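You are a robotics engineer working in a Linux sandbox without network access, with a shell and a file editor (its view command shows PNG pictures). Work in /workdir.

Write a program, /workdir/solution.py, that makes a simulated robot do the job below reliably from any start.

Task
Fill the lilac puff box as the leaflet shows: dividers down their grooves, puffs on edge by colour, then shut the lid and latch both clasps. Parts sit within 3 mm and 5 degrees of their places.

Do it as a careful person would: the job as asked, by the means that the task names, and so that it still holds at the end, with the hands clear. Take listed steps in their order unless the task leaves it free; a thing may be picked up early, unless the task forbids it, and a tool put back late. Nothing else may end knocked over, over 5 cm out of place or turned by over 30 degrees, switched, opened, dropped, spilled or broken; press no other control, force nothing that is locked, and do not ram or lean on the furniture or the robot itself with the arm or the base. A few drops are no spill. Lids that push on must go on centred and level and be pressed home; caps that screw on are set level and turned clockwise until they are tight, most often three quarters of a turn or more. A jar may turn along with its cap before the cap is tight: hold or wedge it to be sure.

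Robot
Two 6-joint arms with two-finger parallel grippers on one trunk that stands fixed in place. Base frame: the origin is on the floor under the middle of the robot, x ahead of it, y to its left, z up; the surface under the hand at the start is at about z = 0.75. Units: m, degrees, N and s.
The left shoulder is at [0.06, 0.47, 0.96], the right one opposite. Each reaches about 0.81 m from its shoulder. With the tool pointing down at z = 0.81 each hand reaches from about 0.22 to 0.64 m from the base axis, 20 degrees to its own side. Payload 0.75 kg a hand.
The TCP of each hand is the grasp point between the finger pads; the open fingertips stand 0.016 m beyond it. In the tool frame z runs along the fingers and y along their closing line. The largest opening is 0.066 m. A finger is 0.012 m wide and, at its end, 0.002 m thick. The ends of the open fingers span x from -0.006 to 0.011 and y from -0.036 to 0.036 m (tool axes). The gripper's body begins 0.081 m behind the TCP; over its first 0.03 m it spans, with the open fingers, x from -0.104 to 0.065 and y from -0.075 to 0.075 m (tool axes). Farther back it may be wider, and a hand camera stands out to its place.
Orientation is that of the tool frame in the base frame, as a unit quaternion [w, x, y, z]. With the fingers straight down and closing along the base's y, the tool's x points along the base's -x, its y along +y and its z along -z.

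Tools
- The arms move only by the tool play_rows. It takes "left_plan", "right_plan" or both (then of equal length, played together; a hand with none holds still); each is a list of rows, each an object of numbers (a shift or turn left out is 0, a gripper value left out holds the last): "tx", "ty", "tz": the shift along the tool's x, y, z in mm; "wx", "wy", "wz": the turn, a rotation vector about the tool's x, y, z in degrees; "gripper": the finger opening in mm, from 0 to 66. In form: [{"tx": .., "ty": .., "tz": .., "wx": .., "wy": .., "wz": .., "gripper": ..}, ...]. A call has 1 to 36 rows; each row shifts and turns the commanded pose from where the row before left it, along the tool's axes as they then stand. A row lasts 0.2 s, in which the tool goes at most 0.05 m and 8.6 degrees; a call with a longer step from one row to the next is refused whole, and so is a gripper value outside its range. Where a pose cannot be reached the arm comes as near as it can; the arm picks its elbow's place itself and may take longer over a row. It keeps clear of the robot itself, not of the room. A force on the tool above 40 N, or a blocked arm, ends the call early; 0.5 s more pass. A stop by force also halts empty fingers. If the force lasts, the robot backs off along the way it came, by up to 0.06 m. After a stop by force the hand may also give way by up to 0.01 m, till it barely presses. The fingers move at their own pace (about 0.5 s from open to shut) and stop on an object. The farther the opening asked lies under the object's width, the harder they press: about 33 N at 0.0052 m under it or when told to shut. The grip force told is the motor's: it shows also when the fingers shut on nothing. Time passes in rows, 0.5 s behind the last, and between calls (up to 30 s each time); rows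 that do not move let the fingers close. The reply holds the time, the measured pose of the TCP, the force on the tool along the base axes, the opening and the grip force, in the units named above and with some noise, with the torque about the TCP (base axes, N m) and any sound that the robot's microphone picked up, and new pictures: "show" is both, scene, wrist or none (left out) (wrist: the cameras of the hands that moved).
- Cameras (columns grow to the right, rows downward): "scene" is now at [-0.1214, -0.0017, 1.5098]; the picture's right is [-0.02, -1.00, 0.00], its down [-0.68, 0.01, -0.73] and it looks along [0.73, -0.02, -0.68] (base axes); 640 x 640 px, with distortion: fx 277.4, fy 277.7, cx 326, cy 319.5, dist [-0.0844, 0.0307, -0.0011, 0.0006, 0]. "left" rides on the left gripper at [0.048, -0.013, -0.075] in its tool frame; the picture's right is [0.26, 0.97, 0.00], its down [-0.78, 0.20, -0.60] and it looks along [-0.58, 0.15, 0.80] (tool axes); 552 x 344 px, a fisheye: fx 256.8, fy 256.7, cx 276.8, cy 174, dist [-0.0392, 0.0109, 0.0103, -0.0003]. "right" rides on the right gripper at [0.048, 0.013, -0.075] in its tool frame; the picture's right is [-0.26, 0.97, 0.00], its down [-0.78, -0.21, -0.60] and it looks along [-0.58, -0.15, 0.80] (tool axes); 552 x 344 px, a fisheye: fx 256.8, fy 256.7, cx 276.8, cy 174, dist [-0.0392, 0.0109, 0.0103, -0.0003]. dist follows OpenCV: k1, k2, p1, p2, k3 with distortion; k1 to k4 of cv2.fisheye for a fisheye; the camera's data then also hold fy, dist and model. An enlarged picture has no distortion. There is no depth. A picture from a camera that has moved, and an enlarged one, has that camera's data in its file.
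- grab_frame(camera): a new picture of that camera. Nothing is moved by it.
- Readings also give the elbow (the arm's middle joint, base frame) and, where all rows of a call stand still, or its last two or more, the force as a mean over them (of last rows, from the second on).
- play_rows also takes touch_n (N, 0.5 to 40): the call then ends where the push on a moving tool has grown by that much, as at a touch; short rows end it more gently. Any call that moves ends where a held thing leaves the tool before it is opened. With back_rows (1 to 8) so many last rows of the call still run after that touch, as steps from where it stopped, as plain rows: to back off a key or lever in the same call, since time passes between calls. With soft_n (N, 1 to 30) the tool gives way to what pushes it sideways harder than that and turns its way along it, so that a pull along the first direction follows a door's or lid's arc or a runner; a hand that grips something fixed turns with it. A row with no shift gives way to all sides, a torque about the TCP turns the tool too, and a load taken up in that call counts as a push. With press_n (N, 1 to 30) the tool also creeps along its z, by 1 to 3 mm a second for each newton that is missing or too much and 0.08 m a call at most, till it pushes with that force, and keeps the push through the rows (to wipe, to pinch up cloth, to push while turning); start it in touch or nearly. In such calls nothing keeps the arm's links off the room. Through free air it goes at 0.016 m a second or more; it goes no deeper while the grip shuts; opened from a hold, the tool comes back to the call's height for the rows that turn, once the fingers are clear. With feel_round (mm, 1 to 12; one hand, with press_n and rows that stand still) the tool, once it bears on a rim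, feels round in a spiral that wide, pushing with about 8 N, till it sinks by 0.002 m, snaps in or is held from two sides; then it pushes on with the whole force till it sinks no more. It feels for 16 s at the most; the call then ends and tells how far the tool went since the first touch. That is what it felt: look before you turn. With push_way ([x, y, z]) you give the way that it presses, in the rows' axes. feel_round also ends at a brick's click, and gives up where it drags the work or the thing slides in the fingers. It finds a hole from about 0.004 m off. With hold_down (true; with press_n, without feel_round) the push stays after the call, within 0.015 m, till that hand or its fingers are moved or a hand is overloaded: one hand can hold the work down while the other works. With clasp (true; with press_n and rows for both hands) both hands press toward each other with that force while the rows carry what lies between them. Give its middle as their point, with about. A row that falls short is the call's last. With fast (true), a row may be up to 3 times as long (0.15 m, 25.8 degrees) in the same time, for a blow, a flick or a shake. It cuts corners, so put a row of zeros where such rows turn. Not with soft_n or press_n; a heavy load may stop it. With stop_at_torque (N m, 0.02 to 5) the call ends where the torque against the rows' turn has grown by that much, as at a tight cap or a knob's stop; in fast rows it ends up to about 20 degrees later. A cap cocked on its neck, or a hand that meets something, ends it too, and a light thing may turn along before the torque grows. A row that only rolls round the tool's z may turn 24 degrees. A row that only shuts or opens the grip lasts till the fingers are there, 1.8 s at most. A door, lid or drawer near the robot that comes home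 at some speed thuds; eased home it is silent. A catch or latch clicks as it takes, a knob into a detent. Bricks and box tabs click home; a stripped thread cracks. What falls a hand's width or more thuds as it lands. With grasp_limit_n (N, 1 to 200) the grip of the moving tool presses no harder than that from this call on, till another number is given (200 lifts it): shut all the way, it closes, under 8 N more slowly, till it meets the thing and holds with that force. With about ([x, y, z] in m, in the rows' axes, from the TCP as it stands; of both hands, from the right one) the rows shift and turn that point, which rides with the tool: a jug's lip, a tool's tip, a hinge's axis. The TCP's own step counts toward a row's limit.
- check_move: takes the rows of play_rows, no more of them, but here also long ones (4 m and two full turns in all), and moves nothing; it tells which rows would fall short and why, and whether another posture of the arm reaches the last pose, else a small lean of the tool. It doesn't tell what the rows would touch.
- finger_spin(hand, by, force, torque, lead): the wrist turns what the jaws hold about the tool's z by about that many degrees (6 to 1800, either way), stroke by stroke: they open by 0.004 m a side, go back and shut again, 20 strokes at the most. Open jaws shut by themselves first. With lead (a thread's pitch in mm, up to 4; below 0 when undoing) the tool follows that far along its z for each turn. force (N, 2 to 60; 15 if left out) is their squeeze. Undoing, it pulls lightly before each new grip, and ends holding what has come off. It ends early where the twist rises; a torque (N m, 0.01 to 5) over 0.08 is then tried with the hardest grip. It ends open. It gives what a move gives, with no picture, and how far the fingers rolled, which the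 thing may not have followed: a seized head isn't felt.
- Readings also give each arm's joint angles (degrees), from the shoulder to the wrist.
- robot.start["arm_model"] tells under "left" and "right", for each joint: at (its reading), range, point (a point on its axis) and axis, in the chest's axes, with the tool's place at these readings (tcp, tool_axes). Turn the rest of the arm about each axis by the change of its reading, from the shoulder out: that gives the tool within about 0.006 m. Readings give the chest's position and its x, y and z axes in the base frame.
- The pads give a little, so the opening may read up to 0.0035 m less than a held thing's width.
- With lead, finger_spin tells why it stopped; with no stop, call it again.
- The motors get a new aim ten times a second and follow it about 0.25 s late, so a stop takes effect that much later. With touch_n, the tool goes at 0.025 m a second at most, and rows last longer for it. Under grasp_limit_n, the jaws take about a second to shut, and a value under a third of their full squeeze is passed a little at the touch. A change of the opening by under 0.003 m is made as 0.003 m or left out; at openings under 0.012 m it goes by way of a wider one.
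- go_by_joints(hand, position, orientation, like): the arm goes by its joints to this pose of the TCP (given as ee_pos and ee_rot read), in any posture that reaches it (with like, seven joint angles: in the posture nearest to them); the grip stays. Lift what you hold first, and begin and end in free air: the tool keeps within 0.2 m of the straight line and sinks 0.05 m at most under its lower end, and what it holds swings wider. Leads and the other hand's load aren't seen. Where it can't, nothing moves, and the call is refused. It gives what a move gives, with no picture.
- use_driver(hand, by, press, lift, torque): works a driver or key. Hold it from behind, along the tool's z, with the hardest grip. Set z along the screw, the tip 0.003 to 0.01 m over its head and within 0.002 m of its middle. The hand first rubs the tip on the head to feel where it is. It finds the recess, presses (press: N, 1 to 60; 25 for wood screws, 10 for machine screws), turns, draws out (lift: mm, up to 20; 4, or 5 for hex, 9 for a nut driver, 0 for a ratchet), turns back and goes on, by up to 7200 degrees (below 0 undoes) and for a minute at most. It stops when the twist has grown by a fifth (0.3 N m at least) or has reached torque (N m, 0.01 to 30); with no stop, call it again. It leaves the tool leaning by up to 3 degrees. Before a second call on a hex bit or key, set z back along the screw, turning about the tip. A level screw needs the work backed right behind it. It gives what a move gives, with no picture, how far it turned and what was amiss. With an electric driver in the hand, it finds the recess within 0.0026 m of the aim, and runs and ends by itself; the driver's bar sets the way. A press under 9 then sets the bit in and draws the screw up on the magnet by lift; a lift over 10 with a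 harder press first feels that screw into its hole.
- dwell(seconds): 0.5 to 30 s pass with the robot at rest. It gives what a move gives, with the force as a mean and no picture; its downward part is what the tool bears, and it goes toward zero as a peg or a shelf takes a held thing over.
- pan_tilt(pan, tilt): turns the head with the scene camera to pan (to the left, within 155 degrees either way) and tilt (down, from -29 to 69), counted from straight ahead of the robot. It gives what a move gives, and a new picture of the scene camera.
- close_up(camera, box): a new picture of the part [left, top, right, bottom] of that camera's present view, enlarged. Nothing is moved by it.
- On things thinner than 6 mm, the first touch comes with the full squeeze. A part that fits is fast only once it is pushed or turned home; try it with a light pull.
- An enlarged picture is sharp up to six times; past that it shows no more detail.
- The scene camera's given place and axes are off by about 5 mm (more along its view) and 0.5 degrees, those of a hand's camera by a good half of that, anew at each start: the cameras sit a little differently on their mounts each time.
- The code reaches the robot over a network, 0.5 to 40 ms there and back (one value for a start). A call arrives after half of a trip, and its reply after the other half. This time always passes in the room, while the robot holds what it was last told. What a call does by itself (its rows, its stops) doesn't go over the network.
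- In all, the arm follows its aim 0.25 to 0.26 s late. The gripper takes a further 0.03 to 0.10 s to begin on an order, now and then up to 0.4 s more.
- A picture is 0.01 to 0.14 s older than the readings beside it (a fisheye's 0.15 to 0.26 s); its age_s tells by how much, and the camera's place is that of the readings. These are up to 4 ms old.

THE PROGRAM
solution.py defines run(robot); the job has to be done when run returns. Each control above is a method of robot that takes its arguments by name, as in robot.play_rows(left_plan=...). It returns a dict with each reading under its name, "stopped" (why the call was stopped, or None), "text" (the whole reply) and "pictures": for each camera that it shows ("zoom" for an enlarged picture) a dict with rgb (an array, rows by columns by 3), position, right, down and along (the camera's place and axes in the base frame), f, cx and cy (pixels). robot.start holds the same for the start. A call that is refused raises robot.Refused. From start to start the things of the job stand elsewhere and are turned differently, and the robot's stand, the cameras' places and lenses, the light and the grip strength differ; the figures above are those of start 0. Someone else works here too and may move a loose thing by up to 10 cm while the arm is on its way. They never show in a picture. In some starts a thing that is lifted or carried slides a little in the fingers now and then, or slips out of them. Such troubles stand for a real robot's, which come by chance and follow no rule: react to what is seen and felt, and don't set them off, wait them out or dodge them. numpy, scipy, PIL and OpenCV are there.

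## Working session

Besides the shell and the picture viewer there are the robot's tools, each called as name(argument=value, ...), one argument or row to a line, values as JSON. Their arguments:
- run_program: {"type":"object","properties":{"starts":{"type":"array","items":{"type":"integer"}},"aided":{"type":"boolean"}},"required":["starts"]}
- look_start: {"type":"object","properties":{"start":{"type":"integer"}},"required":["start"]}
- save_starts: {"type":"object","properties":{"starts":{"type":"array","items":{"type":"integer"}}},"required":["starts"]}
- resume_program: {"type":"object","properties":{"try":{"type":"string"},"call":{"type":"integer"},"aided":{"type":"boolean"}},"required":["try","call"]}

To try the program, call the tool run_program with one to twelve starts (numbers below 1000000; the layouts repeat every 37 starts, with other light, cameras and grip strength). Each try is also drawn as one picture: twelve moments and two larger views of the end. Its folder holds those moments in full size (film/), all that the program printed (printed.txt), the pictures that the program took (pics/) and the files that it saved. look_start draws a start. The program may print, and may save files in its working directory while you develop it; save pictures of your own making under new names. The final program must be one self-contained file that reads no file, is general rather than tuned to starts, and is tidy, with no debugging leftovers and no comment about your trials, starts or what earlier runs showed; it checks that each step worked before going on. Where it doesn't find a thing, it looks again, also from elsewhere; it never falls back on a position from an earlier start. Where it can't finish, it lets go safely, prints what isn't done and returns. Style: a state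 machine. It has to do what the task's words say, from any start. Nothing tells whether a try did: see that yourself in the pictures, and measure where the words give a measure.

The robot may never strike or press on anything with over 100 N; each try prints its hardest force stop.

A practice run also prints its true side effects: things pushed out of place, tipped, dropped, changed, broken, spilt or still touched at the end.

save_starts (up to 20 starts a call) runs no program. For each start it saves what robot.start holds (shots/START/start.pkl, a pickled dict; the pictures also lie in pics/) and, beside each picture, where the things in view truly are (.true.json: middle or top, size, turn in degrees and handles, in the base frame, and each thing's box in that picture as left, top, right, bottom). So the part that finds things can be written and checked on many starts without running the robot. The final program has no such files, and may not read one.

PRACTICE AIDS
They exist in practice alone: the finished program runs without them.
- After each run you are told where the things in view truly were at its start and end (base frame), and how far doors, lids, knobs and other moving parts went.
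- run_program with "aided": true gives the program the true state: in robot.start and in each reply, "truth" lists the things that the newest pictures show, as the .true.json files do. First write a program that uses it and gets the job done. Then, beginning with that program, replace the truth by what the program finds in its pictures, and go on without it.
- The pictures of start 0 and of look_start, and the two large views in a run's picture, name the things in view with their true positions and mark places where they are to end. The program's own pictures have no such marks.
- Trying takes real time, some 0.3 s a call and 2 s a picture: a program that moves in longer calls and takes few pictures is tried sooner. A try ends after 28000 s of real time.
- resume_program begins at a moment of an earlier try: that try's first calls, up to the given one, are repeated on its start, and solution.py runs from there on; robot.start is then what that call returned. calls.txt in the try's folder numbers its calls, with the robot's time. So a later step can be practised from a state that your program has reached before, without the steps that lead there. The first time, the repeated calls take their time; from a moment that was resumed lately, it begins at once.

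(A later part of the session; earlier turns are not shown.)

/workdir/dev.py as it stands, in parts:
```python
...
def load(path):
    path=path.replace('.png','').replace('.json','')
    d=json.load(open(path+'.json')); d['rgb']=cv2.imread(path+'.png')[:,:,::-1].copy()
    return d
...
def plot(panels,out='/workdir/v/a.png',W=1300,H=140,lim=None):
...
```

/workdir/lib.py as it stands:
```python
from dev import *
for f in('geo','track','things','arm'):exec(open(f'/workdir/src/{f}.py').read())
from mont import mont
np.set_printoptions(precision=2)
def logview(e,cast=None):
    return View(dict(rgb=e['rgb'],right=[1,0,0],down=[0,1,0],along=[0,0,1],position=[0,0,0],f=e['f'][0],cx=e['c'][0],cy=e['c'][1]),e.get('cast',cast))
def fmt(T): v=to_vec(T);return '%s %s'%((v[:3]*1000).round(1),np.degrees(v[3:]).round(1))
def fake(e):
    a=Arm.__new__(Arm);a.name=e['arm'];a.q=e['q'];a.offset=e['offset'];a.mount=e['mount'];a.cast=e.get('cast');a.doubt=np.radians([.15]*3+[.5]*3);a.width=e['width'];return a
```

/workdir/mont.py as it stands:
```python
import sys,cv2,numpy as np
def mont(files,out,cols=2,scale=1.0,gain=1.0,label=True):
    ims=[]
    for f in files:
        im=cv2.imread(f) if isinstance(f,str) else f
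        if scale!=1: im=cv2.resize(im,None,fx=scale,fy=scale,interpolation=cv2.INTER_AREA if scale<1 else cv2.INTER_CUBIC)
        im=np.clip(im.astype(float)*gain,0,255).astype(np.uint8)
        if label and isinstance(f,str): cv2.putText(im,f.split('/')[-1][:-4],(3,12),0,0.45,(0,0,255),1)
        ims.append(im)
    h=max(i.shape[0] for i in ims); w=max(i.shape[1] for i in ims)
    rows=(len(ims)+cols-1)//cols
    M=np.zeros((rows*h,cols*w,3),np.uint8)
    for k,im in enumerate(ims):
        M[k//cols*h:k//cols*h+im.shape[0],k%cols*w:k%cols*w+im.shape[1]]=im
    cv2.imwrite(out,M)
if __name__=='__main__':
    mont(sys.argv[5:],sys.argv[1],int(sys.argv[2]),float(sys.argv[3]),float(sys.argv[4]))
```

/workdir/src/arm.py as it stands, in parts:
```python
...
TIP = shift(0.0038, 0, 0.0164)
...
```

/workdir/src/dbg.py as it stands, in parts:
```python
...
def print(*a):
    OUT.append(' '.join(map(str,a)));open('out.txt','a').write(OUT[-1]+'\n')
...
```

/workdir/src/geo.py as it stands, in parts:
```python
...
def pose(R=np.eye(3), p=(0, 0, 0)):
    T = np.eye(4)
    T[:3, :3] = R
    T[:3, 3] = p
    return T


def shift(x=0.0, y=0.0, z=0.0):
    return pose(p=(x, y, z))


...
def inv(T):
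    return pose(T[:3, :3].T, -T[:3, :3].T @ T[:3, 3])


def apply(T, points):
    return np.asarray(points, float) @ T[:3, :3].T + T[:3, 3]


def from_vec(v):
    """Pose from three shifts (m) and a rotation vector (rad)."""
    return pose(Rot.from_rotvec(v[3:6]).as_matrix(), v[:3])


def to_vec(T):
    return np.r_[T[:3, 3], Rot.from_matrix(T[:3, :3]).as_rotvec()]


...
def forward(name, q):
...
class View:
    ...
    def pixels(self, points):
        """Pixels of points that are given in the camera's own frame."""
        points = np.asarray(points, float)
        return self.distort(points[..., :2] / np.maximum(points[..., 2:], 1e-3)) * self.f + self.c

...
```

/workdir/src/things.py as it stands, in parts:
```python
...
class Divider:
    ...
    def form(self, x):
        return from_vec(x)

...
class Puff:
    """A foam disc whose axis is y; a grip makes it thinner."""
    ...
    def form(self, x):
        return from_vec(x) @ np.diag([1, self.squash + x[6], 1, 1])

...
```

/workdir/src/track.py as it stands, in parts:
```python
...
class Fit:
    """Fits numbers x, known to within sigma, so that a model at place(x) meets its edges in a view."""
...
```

View /workdir/v/a.png

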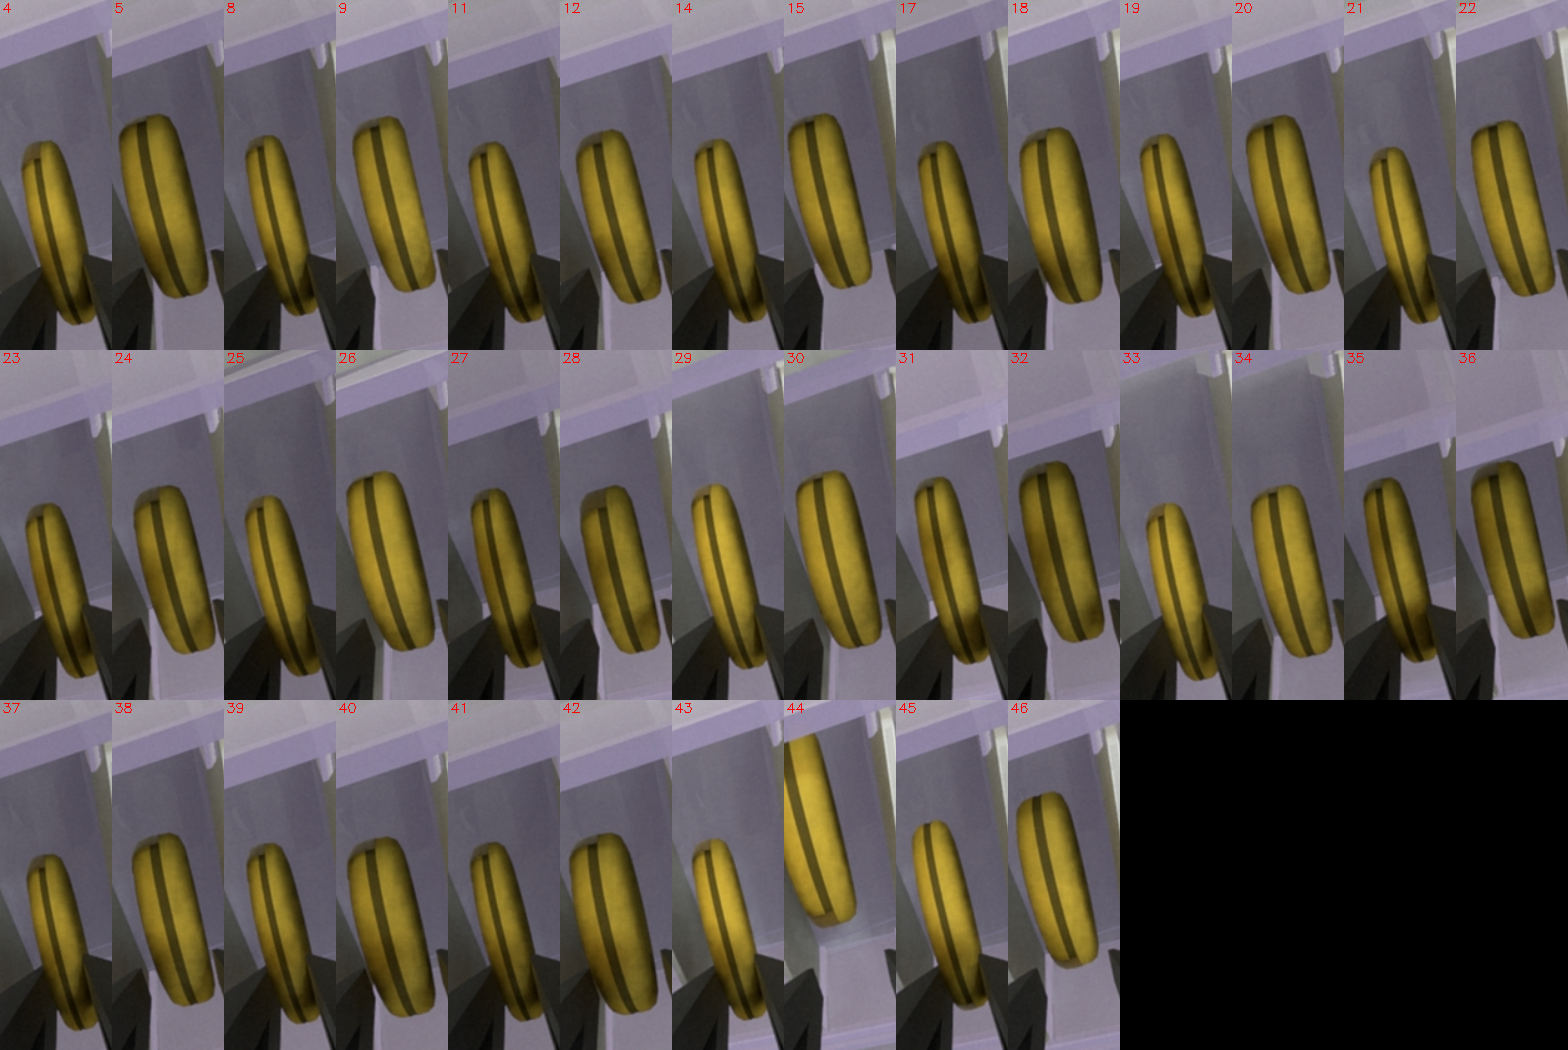

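```bash
cd /workdir && cat > t12.py <<'E'
from lib import *
SEAT=np.r_[0.004,0.002,0.0004,np.radians([2,0.01,2]),0.05]
for run in sys.argv[1:]:
  G=pickle.load(open(f'runs/{run}/log.pkl','rb'))
  for i,e in enumerate(G):
    if e['tag']!='deep': continue
    n=G[i+1];name,guess,T=n['spots'][0];p=Puff(name.split()[0]);p.squash=0.97
    F=e['pose']@inv(n['pose'])@guess
    at=inv(F)@e['tool']@e['held']
    cam=forward(e['arm'],n['q']+e['offset'])@e['mount']
    out=[]
    for m in G[i+1:i+3]:
        if m['tag'] not in('released','waited'): continue
        seen=inv(cam)@F@shift(*at[:2,3]);f=Fit(logview(m),p.edges,lambda x:seen@p.form(x),SEAT,25);out+=['%5.1f %5.1f (%.2f)'%(f.x[0]*1000,f.x[1]*1000,f.share)]
    tip=inv(e['tool']@e['held'])@e['tool']@TIP
    print(i,e['arm'],'spin %5.1f z %4.1f tipx %5.1f'%(np.degrees(to_vec(at)[4]),at[2,3]*1000,1000*((e['tool']@TIP)[:3,3]-(e['tool']@e['held'])[:3,3])@F[:3,0]),*out,'| moved',fmt(inv(forward(e['arm'],e['q']))@forward(e['arm'],n['q'])),'refit',fmt(inv(inv(e['pose'])@e['tool'])@inv(n['pose'])@n['tool']))
E
python t12.py 016_start0 015_start0;  d=runs/016_start0; python mont.py v/a.png 2 1.2 1 $d/d0{43,44}.png
```

```text
4 right spin  -0.1 z  9.9 tipx   1.6  -4.1  -0.3 (0.88) | moved [ 1.   0.4 -0.5] [-0.1  0.3  0.1] refit [ 1.2  0.4 -0.3] [-0.1  0.3  0.2]
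8 right spin  -0.3 z 10.3 tipx   1.2   0.1   0.2 (0.95)  -0.3   0.4 (0.93) | moved [-0.5 -0.7 -0.4] [ 0.2 -0.1 -0. ] refit [-0.3 -0.7 -0.1] [ 0.2 -0.1  0. ]
11 right spin  -0.1 z  9.9 tipx   0.7   1.5   0.0 (0.91)   0.2   0.3 (0.92) | moved [-0.3 -0.2 -0.1] [ 0.1 -0.1 -0. ] refit [-0.2 -0.1 -0.1] [ 0.1 -0.2  0. ]
14 right spin   0.2 z 10.7 tipx   1.8   0.4   0.2 (0.92)   0.9   0.1 (0.93) | moved [-2.4  2.3 -4.1] [-0.7 -0.5  0. ] refit [-2.6  2.3 -4.6] [-0.9 -0.4  0.1]
17 right spin   1.9 z 10.4 tipx   1.5  -0.1  -1.8 (0.95) | moved [ 0.3 -0.5 -0.1] [ 0.2  0.1 -0. ] refit [ 0.3 -0.5 -0. ] [ 0.1  0.1 -0.1]
19 right spin  -2.2 z 10.1 tipx   1.5  -0.2  -0.3 (0.95) | moved [-0.1 -0.9 -0.3] [ 0.3 -0.  -0.1] refit [ 0.3 -0.3 -0.1] [ 1.2 -0.  -0. ]
21 right spin   4.0 z 10.0 tipx  -0.2  -3.6   0.4 (0.96) | moved [ 0.   0.1 -0. ] [-0. -0.  0.] refit [-0.1 -1.2 -0.3] [-1.1  0.   0. ]
23 right spin  -4.3 z 11.2 tipx  -4.0   1.3   0.1 (0.91) | moved [-0.1 -0.7  0. ] [ 0.2 -0.1  0. ] refit [-0.4 -1.  -0. ] [ 0.2 -0.1 -0. ]
25 right spin   6.2 z  9.2 tipx   2.0  -3.8  -0.9 (0.92) | moved [ 0.4 -0.5 -0.1] [ 0.2  0.1 -0. ] refit [ 0.7 -0.4 -0. ] [0.1 0.2 0. ]
27 right spin  -6.3 z 11.1 tipx  -1.4   5.2   0.6 (0.91) | moved [0.3 0.4 0.4] [-0.4 -0.1 -0.1] refit [0.2 0.4 0.4] [-0.4 -0.1 -0.1]
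29 right spin   8.4 z 10.6 tipx   5.3  -1.5  -0.1 (0.91) | moved [ 0.8  0.1 -0.1] [ 0.   0.1 -0. ] refit [ 0.8  0.2 -0.2] [ 0.2  0.2 -0.1]
31 right spin  -8.5 z 10.1 tipx   1.5   1.7   0.0 (0.92) | moved [-0.  -0.   0.1] [-0. -0. -0.] refit [-0.   0.1  0. ] [ 0.  0. -0.]
33 right spin  10.0 z 10.7 tipx   0.7  -1.7  -0.3 (0.95) | moved [-0.1 -0.2 -0.3] [ 0.1 -0.  -0. ] refit [-0.1 -1.6 -0.2] [-1.2  0.5  0.2]
35 right spin -10.5 z 10.9 tipx   0.0   2.1   0.8 (0.91) | moved [ 0.3 -0.2 -0.1] [-0.1 -0.2 -0.1] refit [ 0.3 -0.2 -0.1] [-0.1 -0.2 -0.1]
37 right spin  -0.0 z 10.5 tipx  -2.6  -0.6   0.2 (0.92) | moved [-0.5 -0.8  0.2] [-0.1  0.4  0.1] refit [-0.4 -0.7  0.2] [-0.   0.3 -0.1]
39 right spin  -0.0 z  3.6 tipx   0.3   0.1  -0.0 (0.92) | moved [-0.2  0.6 -0. ] [-0.4  0.   0.1] refit [-0.1  0.6 -0. ] [-0.3 -0.   0. ]
41 right spin   0.1 z  2.7 tipx   0.1  -1.4  -0.7 (0.96) | moved [ 0.1  0.1 -0. ] [-0.  0. -0.] refit [0.1 0.1 0.1] [-0.1  0.  -0. ]
43 right spin   0.2 z 20.6 tipx   1.3 -15.8   0.1 (0.49) | moved [-2.4  2.6 -4.1] [-0.9 -0.4  0.1] refit [-2.2  2.2 -3.8] [-1.  -0.3  0. ]
45 right spin  -0.1 z 19.0 tipx   5.5  -0.3  -0.2 (0.92) | moved [-0.2 -0.1 -1.2] [-0.3  0.   0.1] refit [-0.2 -0.2 -1.3] [-0.3 -0.1  0.2]
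49 left spin   0.0 z  5.7 tipx  -0.4  -1.2  -0.9 (0.87)  -1.4  -1.0 (0.86) | moved [-0.   0.1 -0.2] [-0.  0. -0.] refit [-0.  -0.  -0.1] [-0.1 -0.   0. ]
52 left spin   0.0 z  6.6 tipx  -2.7  -0.9  -1.5 (0.91)  -1.0  -1.1 (0.88) | moved [-0.6 -0.2 -1. ] [ 0.  -0.1  0. ] refit [-1.1 -0.7 -2.2] [ 0.3 -0.2  0. ]
55 left spin  -0.2 z  6.7 tipx  -0.9   0.8   0.6 (0.89) | moved [ 0.3  1.  -0.3] [-0.3  0.1 -0.5] refit [ 0.2  0.9 -0.2] [-0.2  0.1 -0.4]
57 left spin   3.1 z  6.6 tipx   2.7  -1.2  -1.6 (0.93) | moved [-0.5 -0.5  0.4] [ 0.1 -0.1  0. ] refit [-0.5 -0.5  0.7] [-0.3 -0.1  0.1]
59 left spin  -2.7 z  6.0 tipx  -1.5   0.6  -1.9 (0.92) | moved [-0.1 -0.1 -0.1] [ 0.  -0.   0.4] refit [-0.2 -0.1  0. ] [ 0.  -0.   0.4]
61 left spin  -0.0 z  6.0 tipx   0.6  -0.3   0.2 (0.79) | moved [-0.4 -0.7 -1.8] [0.1 0.1 0.3] refit [-0.  -0.6 -1.4] [0.2 0.1 0.3]
6 left spin   0.3 z  7.6 tipx  -0.1   0.4  -0.2 (0.88) | moved [ 0.7 -1.  -0.7] [ 0.  -0.1  0.1] refit [ 0.6 -1.6 -0.6] [ 0.3  0.2 -0.1]
15 left spin  -0.1 z  8.1 tipx   0.9   0.1  -0.2 (0.76) | moved [0.4 0.2 0.5] [-0.  0.  0.] refit [0.5 0.8 0.4] [ 0.6 -0.3 -0.1]
24 left spin   0.3 z  8.7 tipx   0.5   1.6  -0.9 (0.82) | moved [-0.3  0.2 -0.7] [ 0.2  0.  -0.1] refit [-0.4 -0.1 -0.9] [ 0.1 -0.   0. ]
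33 left spin   0.2 z  9.5 tipx   0.6   1.2  -0.5 (0.78) | moved [-0.2  0.3  0.1] [-0.1 -0.1  0. ] refit [-0.2  1.7 -0.3] [ 0.9  0.2 -0. ]
42 left spin   0.6 z  9.4 tipx   1.0 -16.7  -5.7 (0.36) | moved [ 0.1  0.1 -0.3] [-0.   0.  -0.2] refit [-0.1  0.2 -0.9] [ 0.4  0.5 -0.2]
51 left spin   0.9 z  8.5 tipx  -0.4  -0.3  -1.3 (0.80) | moved [ 0.3 -0.4 -0.1] [-0.  -0.1  0.1] refit [ 0.1 -0.1 -0.1] [0.  0.6 0.1]
58 right spin  -0.1 z  8.8 tipx   2.3  -3.2   0.2 (0.93) | moved [-0.  -0.1  0. ] [ 0.  0. -0.] refit [ 0.1 -1.  -0.2] [-0.4  0.1 -0.1]
65 right spin   0.0 z  3.4 tipx   4.0  -2.6   0.1 (0.88) | moved [ 0.8  0.3 -0.5] [-0.   0.2 -0. ] refit [ 0.8  0.8 -0.3] [-0.3  0.   0. ]
72 right spin   0.1 z  6.4 tipx  -3.1  -1.9   0.2 (0.93) | moved [0.2 0.1 0.1] [-0.   0.1  0. ] refit [ 0.1 -0.1  0.1] [-0.2  0.3  0. ]
79 right spin   0.1 z  7.2 tipx   3.0  -3.5   0.3 (0.89) | moved [0.  0.4 0.8] [-0.2 -0.1  0. ] refit [-0.5  3.9  0.7] [-0.6  0.2  0.2]
86 right spin  -0.0 z  9.7 tipx   1.6  -2.7   0.5 (0.92) | moved [-0.3 -0.1 -0.2] [ 0.  -0.1 -0.1] refit [-0.7  0.6 -0.6] [ 0.4  0.7 -0.1]
93 right spin  -0.1 z  9.2 tipx   5.8  -3.9  -1.5 (0.93) | moved [ 0.7 -1.5 -0.2] [ 0.5  0.  -0.1] refit [-0.  -0.6 -0.5] [ 0.8  0.  -0.1]
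```

View /workdir/v/a.png

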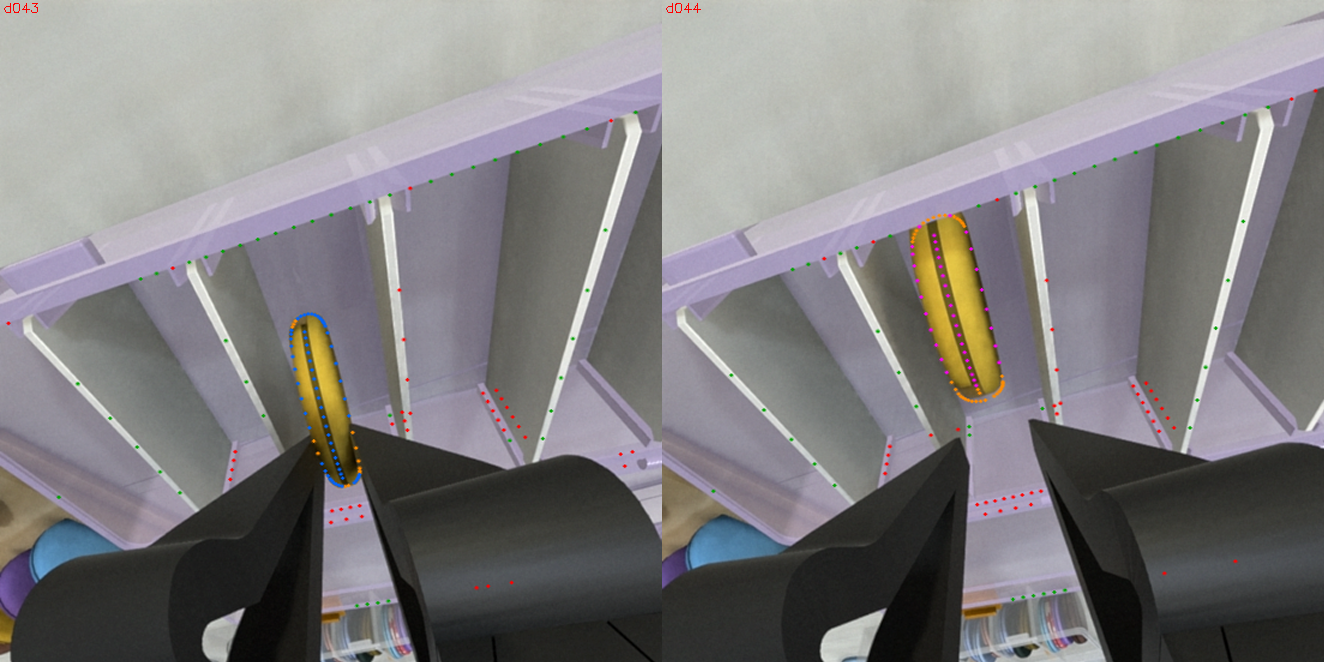

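```bash
cd /workdir && cat > t13.py <<'E'
from lib import *
M=pickle.load(open(f'runs/{sys.argv[1]}/moves.pkl','rb'))
M=[m for m in M if m[0]==sys.argv[2]]
E=np.array([np.r_[1000*(forward(m[0],m[4])[:3,3]-forward(m[0],m[2])[:3,3])] for m in M])
J=np.degrees([m[4]-m[2] for m in M]);D=np.degrees([m[2]-m[1] for m in M])
print(E.std(0),J.std(0))
plot([[E[:,0],E[:,1],E[:,2]]]+[[J[:,j],np.clip(D[:,j],-.5,.5)] for j in range(6)],W=1500,H=140)
E
python t13.py 016_start0 right; grep -n -B3 -A3 "^1[345] \|^4[345] " runs/016_start0/out.txt | head -5; sed -n 55,75p runs/016_start0/calls.txt
```

```text
[1.12 0.86 1.02] [0.12 0.22 0.4  0.2  0.32 0.23]
32-    held ok s 0.83 n 62 [ 8.8  0.  32. ] [ 0.2 14.9 -1.2] at [-1.  -0.7  9.9] [-0.5 -0.1  1.6] [0.02]
33-12 released ok s 0.53 n 39 b 0.19 moved [-0.  0. -0.] [0. 0. 0.] tip [ -0.  -22.8  57.4] [ -0.2 -15.2   0.4]
34-    spot yellow puff s 0.91 n 69 [ 0.5 -0.6  0.2] [-0.7  0.   1.4] [-0.09]
35:13 waited ok s 0.63 n 46 b 0.19 moved [-0.  0.  0.] [ 0. -0. -0.] tip [  0.2 -23.1  58. ] [ -0.2 -15.2   0.4]
36-    spot yellow puff s 0.93 n 71 [-0.4 -0.7  0.4] [-0.6  0.   1.4] [-0.04]
55 79.4 s play_rows
56 80.7 s play_rows
57 80.7 s close_up
58 83.4 s play_rows
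59 83.5 s close_up
60 85.5 s play_rows
61 87.1 s play_rows
62 88.4 s play_rows
63 90.1 s play_rows
64 90.1 s close_up
65 91.6 s play_rows
66 92.9 s play_rows
67 93.0 s close_up
68 95.4 s play_rows
69 95.5 s close_up
70 97.7 s play_rows
71 97.7 s close_up
72 99.7 s play_rows
73 99.8 s close_up
74 100.8 s play_rows
75 104.0 s play_rows
```

View /workdir/v/a.png

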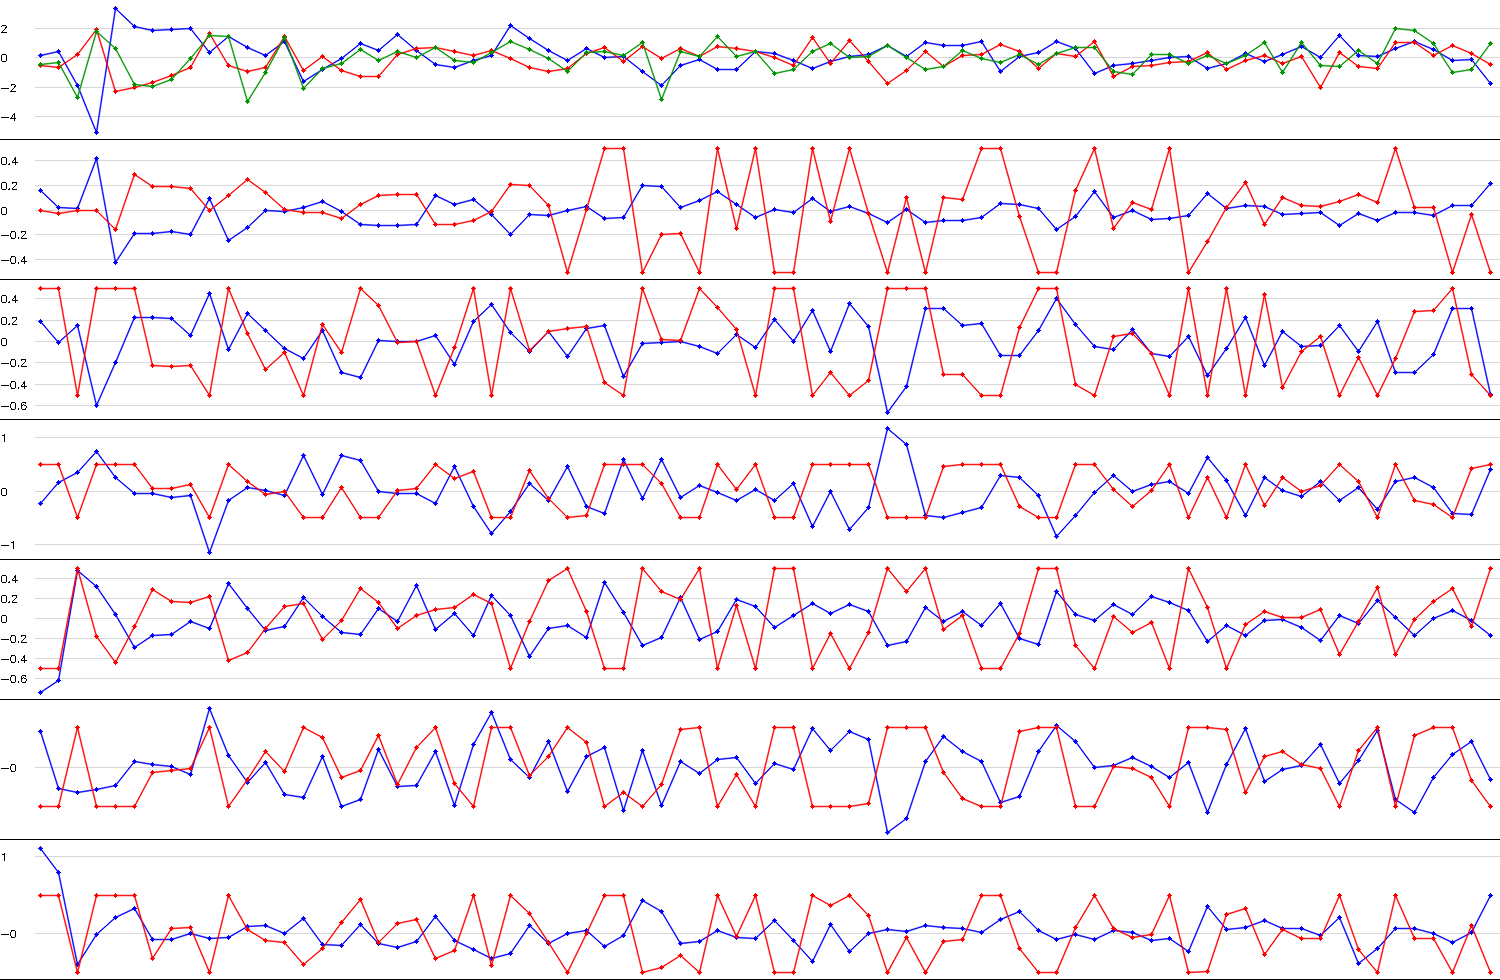

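```bash
cd /workdir && cat > t14.py <<'E'
from lib import *
SEAT=np.r_[0.004,0.002,0.0004,np.radians([2,0.01,2]),0.05]
G=pickle.load(open(f'runs/{sys.argv[1]}/log.pkl','rb'))
lo,hi=map(int,sys.argv[2:4])
rows=[]
for i,e in enumerate(G):
    if e['tag']=='deep': name=G[i+1]['spots'][0][0];T=e['tool']@e['held'];sq=e['width']/0.016;sg=Puff.play
    elif e['tag']=='released' and e['spots'][0][2] is not None: name,_,T=e['spots'][0];sq=0.95;sg=SEAT
    else: continue
    p=Puff(name.split()[0]);p.squash=sq;v=logview(e)
    T=pose(e['pose'][:3,:3],T[:3,3])
    seen=inv(e['tool']@e['mount'])@T;f=Fit(v,p.edges,lambda x:seen@p.form(x),sg,8)
    a=np.radians(np.arange(lo,hi,1/8));y=np.linspace(-0.005,0.005,26)
    P=np.stack([0.0267*np.sin(a)+0*y[:,None],0*a+y[:,None],0.0267*np.cos(a)+0*y[:,None]],-1)
    uv=v.pixels(apply(f.T,P)).astype(np.float32);im=cv2.remap(v.rgb[:,:,::-1].copy(),uv[...,0],uv[...,1],cv2.INTER_CUBIC)
    im=np.clip(im*(150/im.mean((0,1)).max()),0,255).astype(np.uint8);im=np.pad(im,((1,1),(150,0),(0,0)))
    for t in range(lo,hi,5): im[:4 if t%10 else 8,150+(t-lo)*8]=255
    cv2.putText(im,'%d %s %s'%(i,e['arm'][0],e['tag']),(2,18),0,.45,(255,255,255));rows.append(im)
hd=np.zeros((16,rows[0].shape[1],3),np.uint8)
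for t in range(lo,hi,10): cv2.putText(hd,str(t),(140+(t-lo)*8,12),0,.4,(255,255,255))
while len(rows)%2: rows.append(0*rows[0])
n=len(rows)//2
cv2.imwrite('v/a.png',np.hstack([np.vstack([hd]+rows[:n]),np.vstack([hd]+rows[n:])]))
E
python t14.py 016_start0 -110 -50
```

```text
(no output)
```

View /workdir/v/a.png

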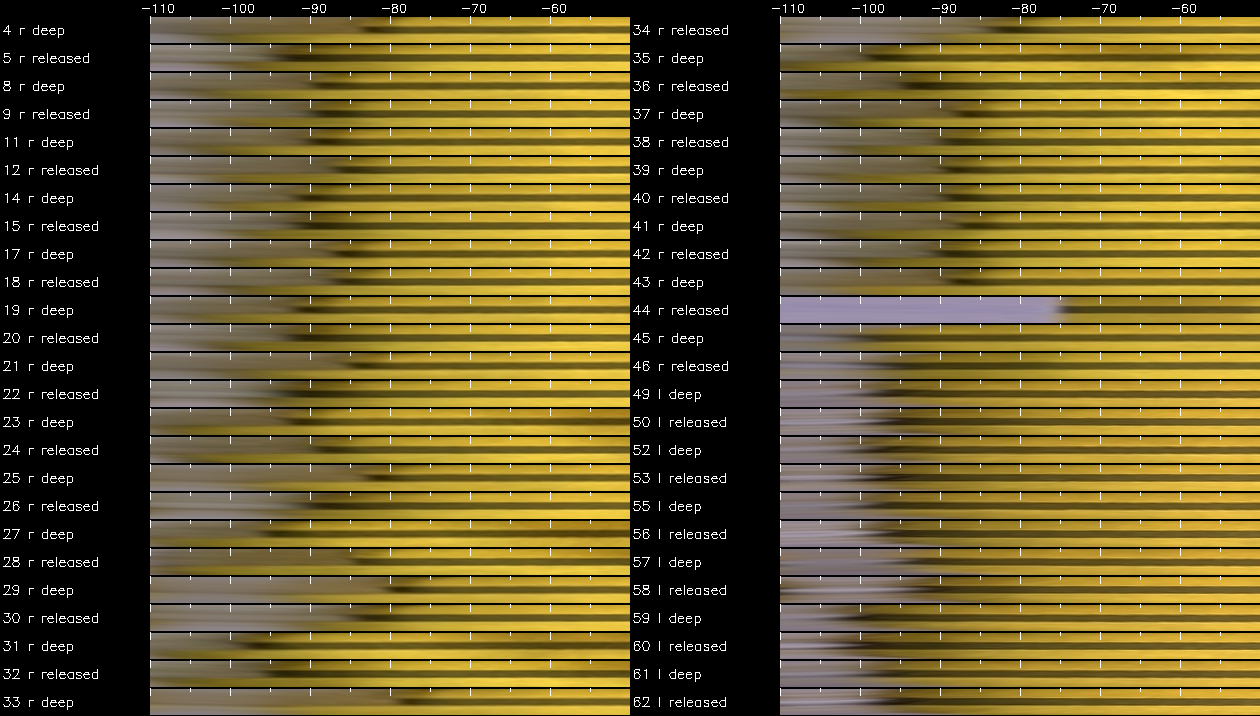

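```bash
cd /workdir
cat > t14.py <<'E'
from lib import *
SEAT=np.r_[0.004,0.002,0.0004,np.radians([2,0.01,2]),0.05]
def strip(tag,e,name,T,sq,sg,lo,hi,k=6):
    p=Puff(name.split()[0]);p.squash=sq;v=logview(e)
    T=pose(e['pose'][:3,:3],T[:3,3])
    seen=inv(e['tool']@e['mount'])@T;f=Fit(v,p.edges,lambda x:seen@p.form(x),sg,14)
    a=np.radians(np.arange(lo,hi,1/k));y=np.linspace(-0.005,0.005,22)
    P=np.stack([0.0267*np.sin(a)+0*y[:,None],0*a+y[:,None],0.0267*np.cos(a)+0*y[:,None]],-1)
    uv=v.pixels(apply(f.T,P)).astype(np.float32);im=cv2.remap(v.rgb[:,:,::-1].copy(),uv[...,0],uv[...,1],cv2.INTER_CUBIC)
    im=np.clip(im*(150/im.mean((0,1)).max()),0,255).astype(np.uint8);im=np.pad(im,((1,1),(170,0),(0,0)))
    for t in range(lo,hi,5): im[:3 if t%10 else 7,170+(t-lo)*k]=255
    cv2.putText(im,tag+' %.1f'%(1000*(inv(e['pose'])@T@from_vec(f.x))[0,3]),(2,16),0,.42,(255,255,255));return im
lo,hi=-110,70;rows=[]
G=pickle.load(open('runs/015_start0/log.pkl','rb'))
for i,e in enumerate(G[:54]):
    if e['tag']=='deep' and i!=42:
        name,_,T=G[i+2]['spots'][0]
        rows.append(strip('%d deep'%i,e,name,e['tool']@e['held'],e['width']/0.016,Puff.play,lo,hi))
        rel=inv(G[i+2]['pose'])@T
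        for j in [i+2]+[j for j in range(i+3,len(G)) if G[j]['tag'] in('half','after') and G[j]['arm']=='left'][:2]:
            rows.append(strip('  %d %s'%(j,G[j]['tag']),G[j],name,G[j]['pose']@rel,1,SEAT,lo,hi))
G=pickle.load(open('runs/016_start0/log.pkl','rb'))
for i in (10,13,46,48,51,54):
    e=G[i];rows.append(strip('%d %s'%(i,e['tag']),e,'yellow',e['spots'][0][2],1,SEAT,lo,hi))
hd=np.zeros((16,rows[0].shape[1],3),np.uint8)
for t in range(lo,hi,10): cv2.putText(hd,str(t),(162+(t-lo)*6,12),0,.4,(255,255,255))
cv2.imwrite('v/a.png',np.vstack([hd]+rows))
E
python t14.py
```

```text
(no output)
```

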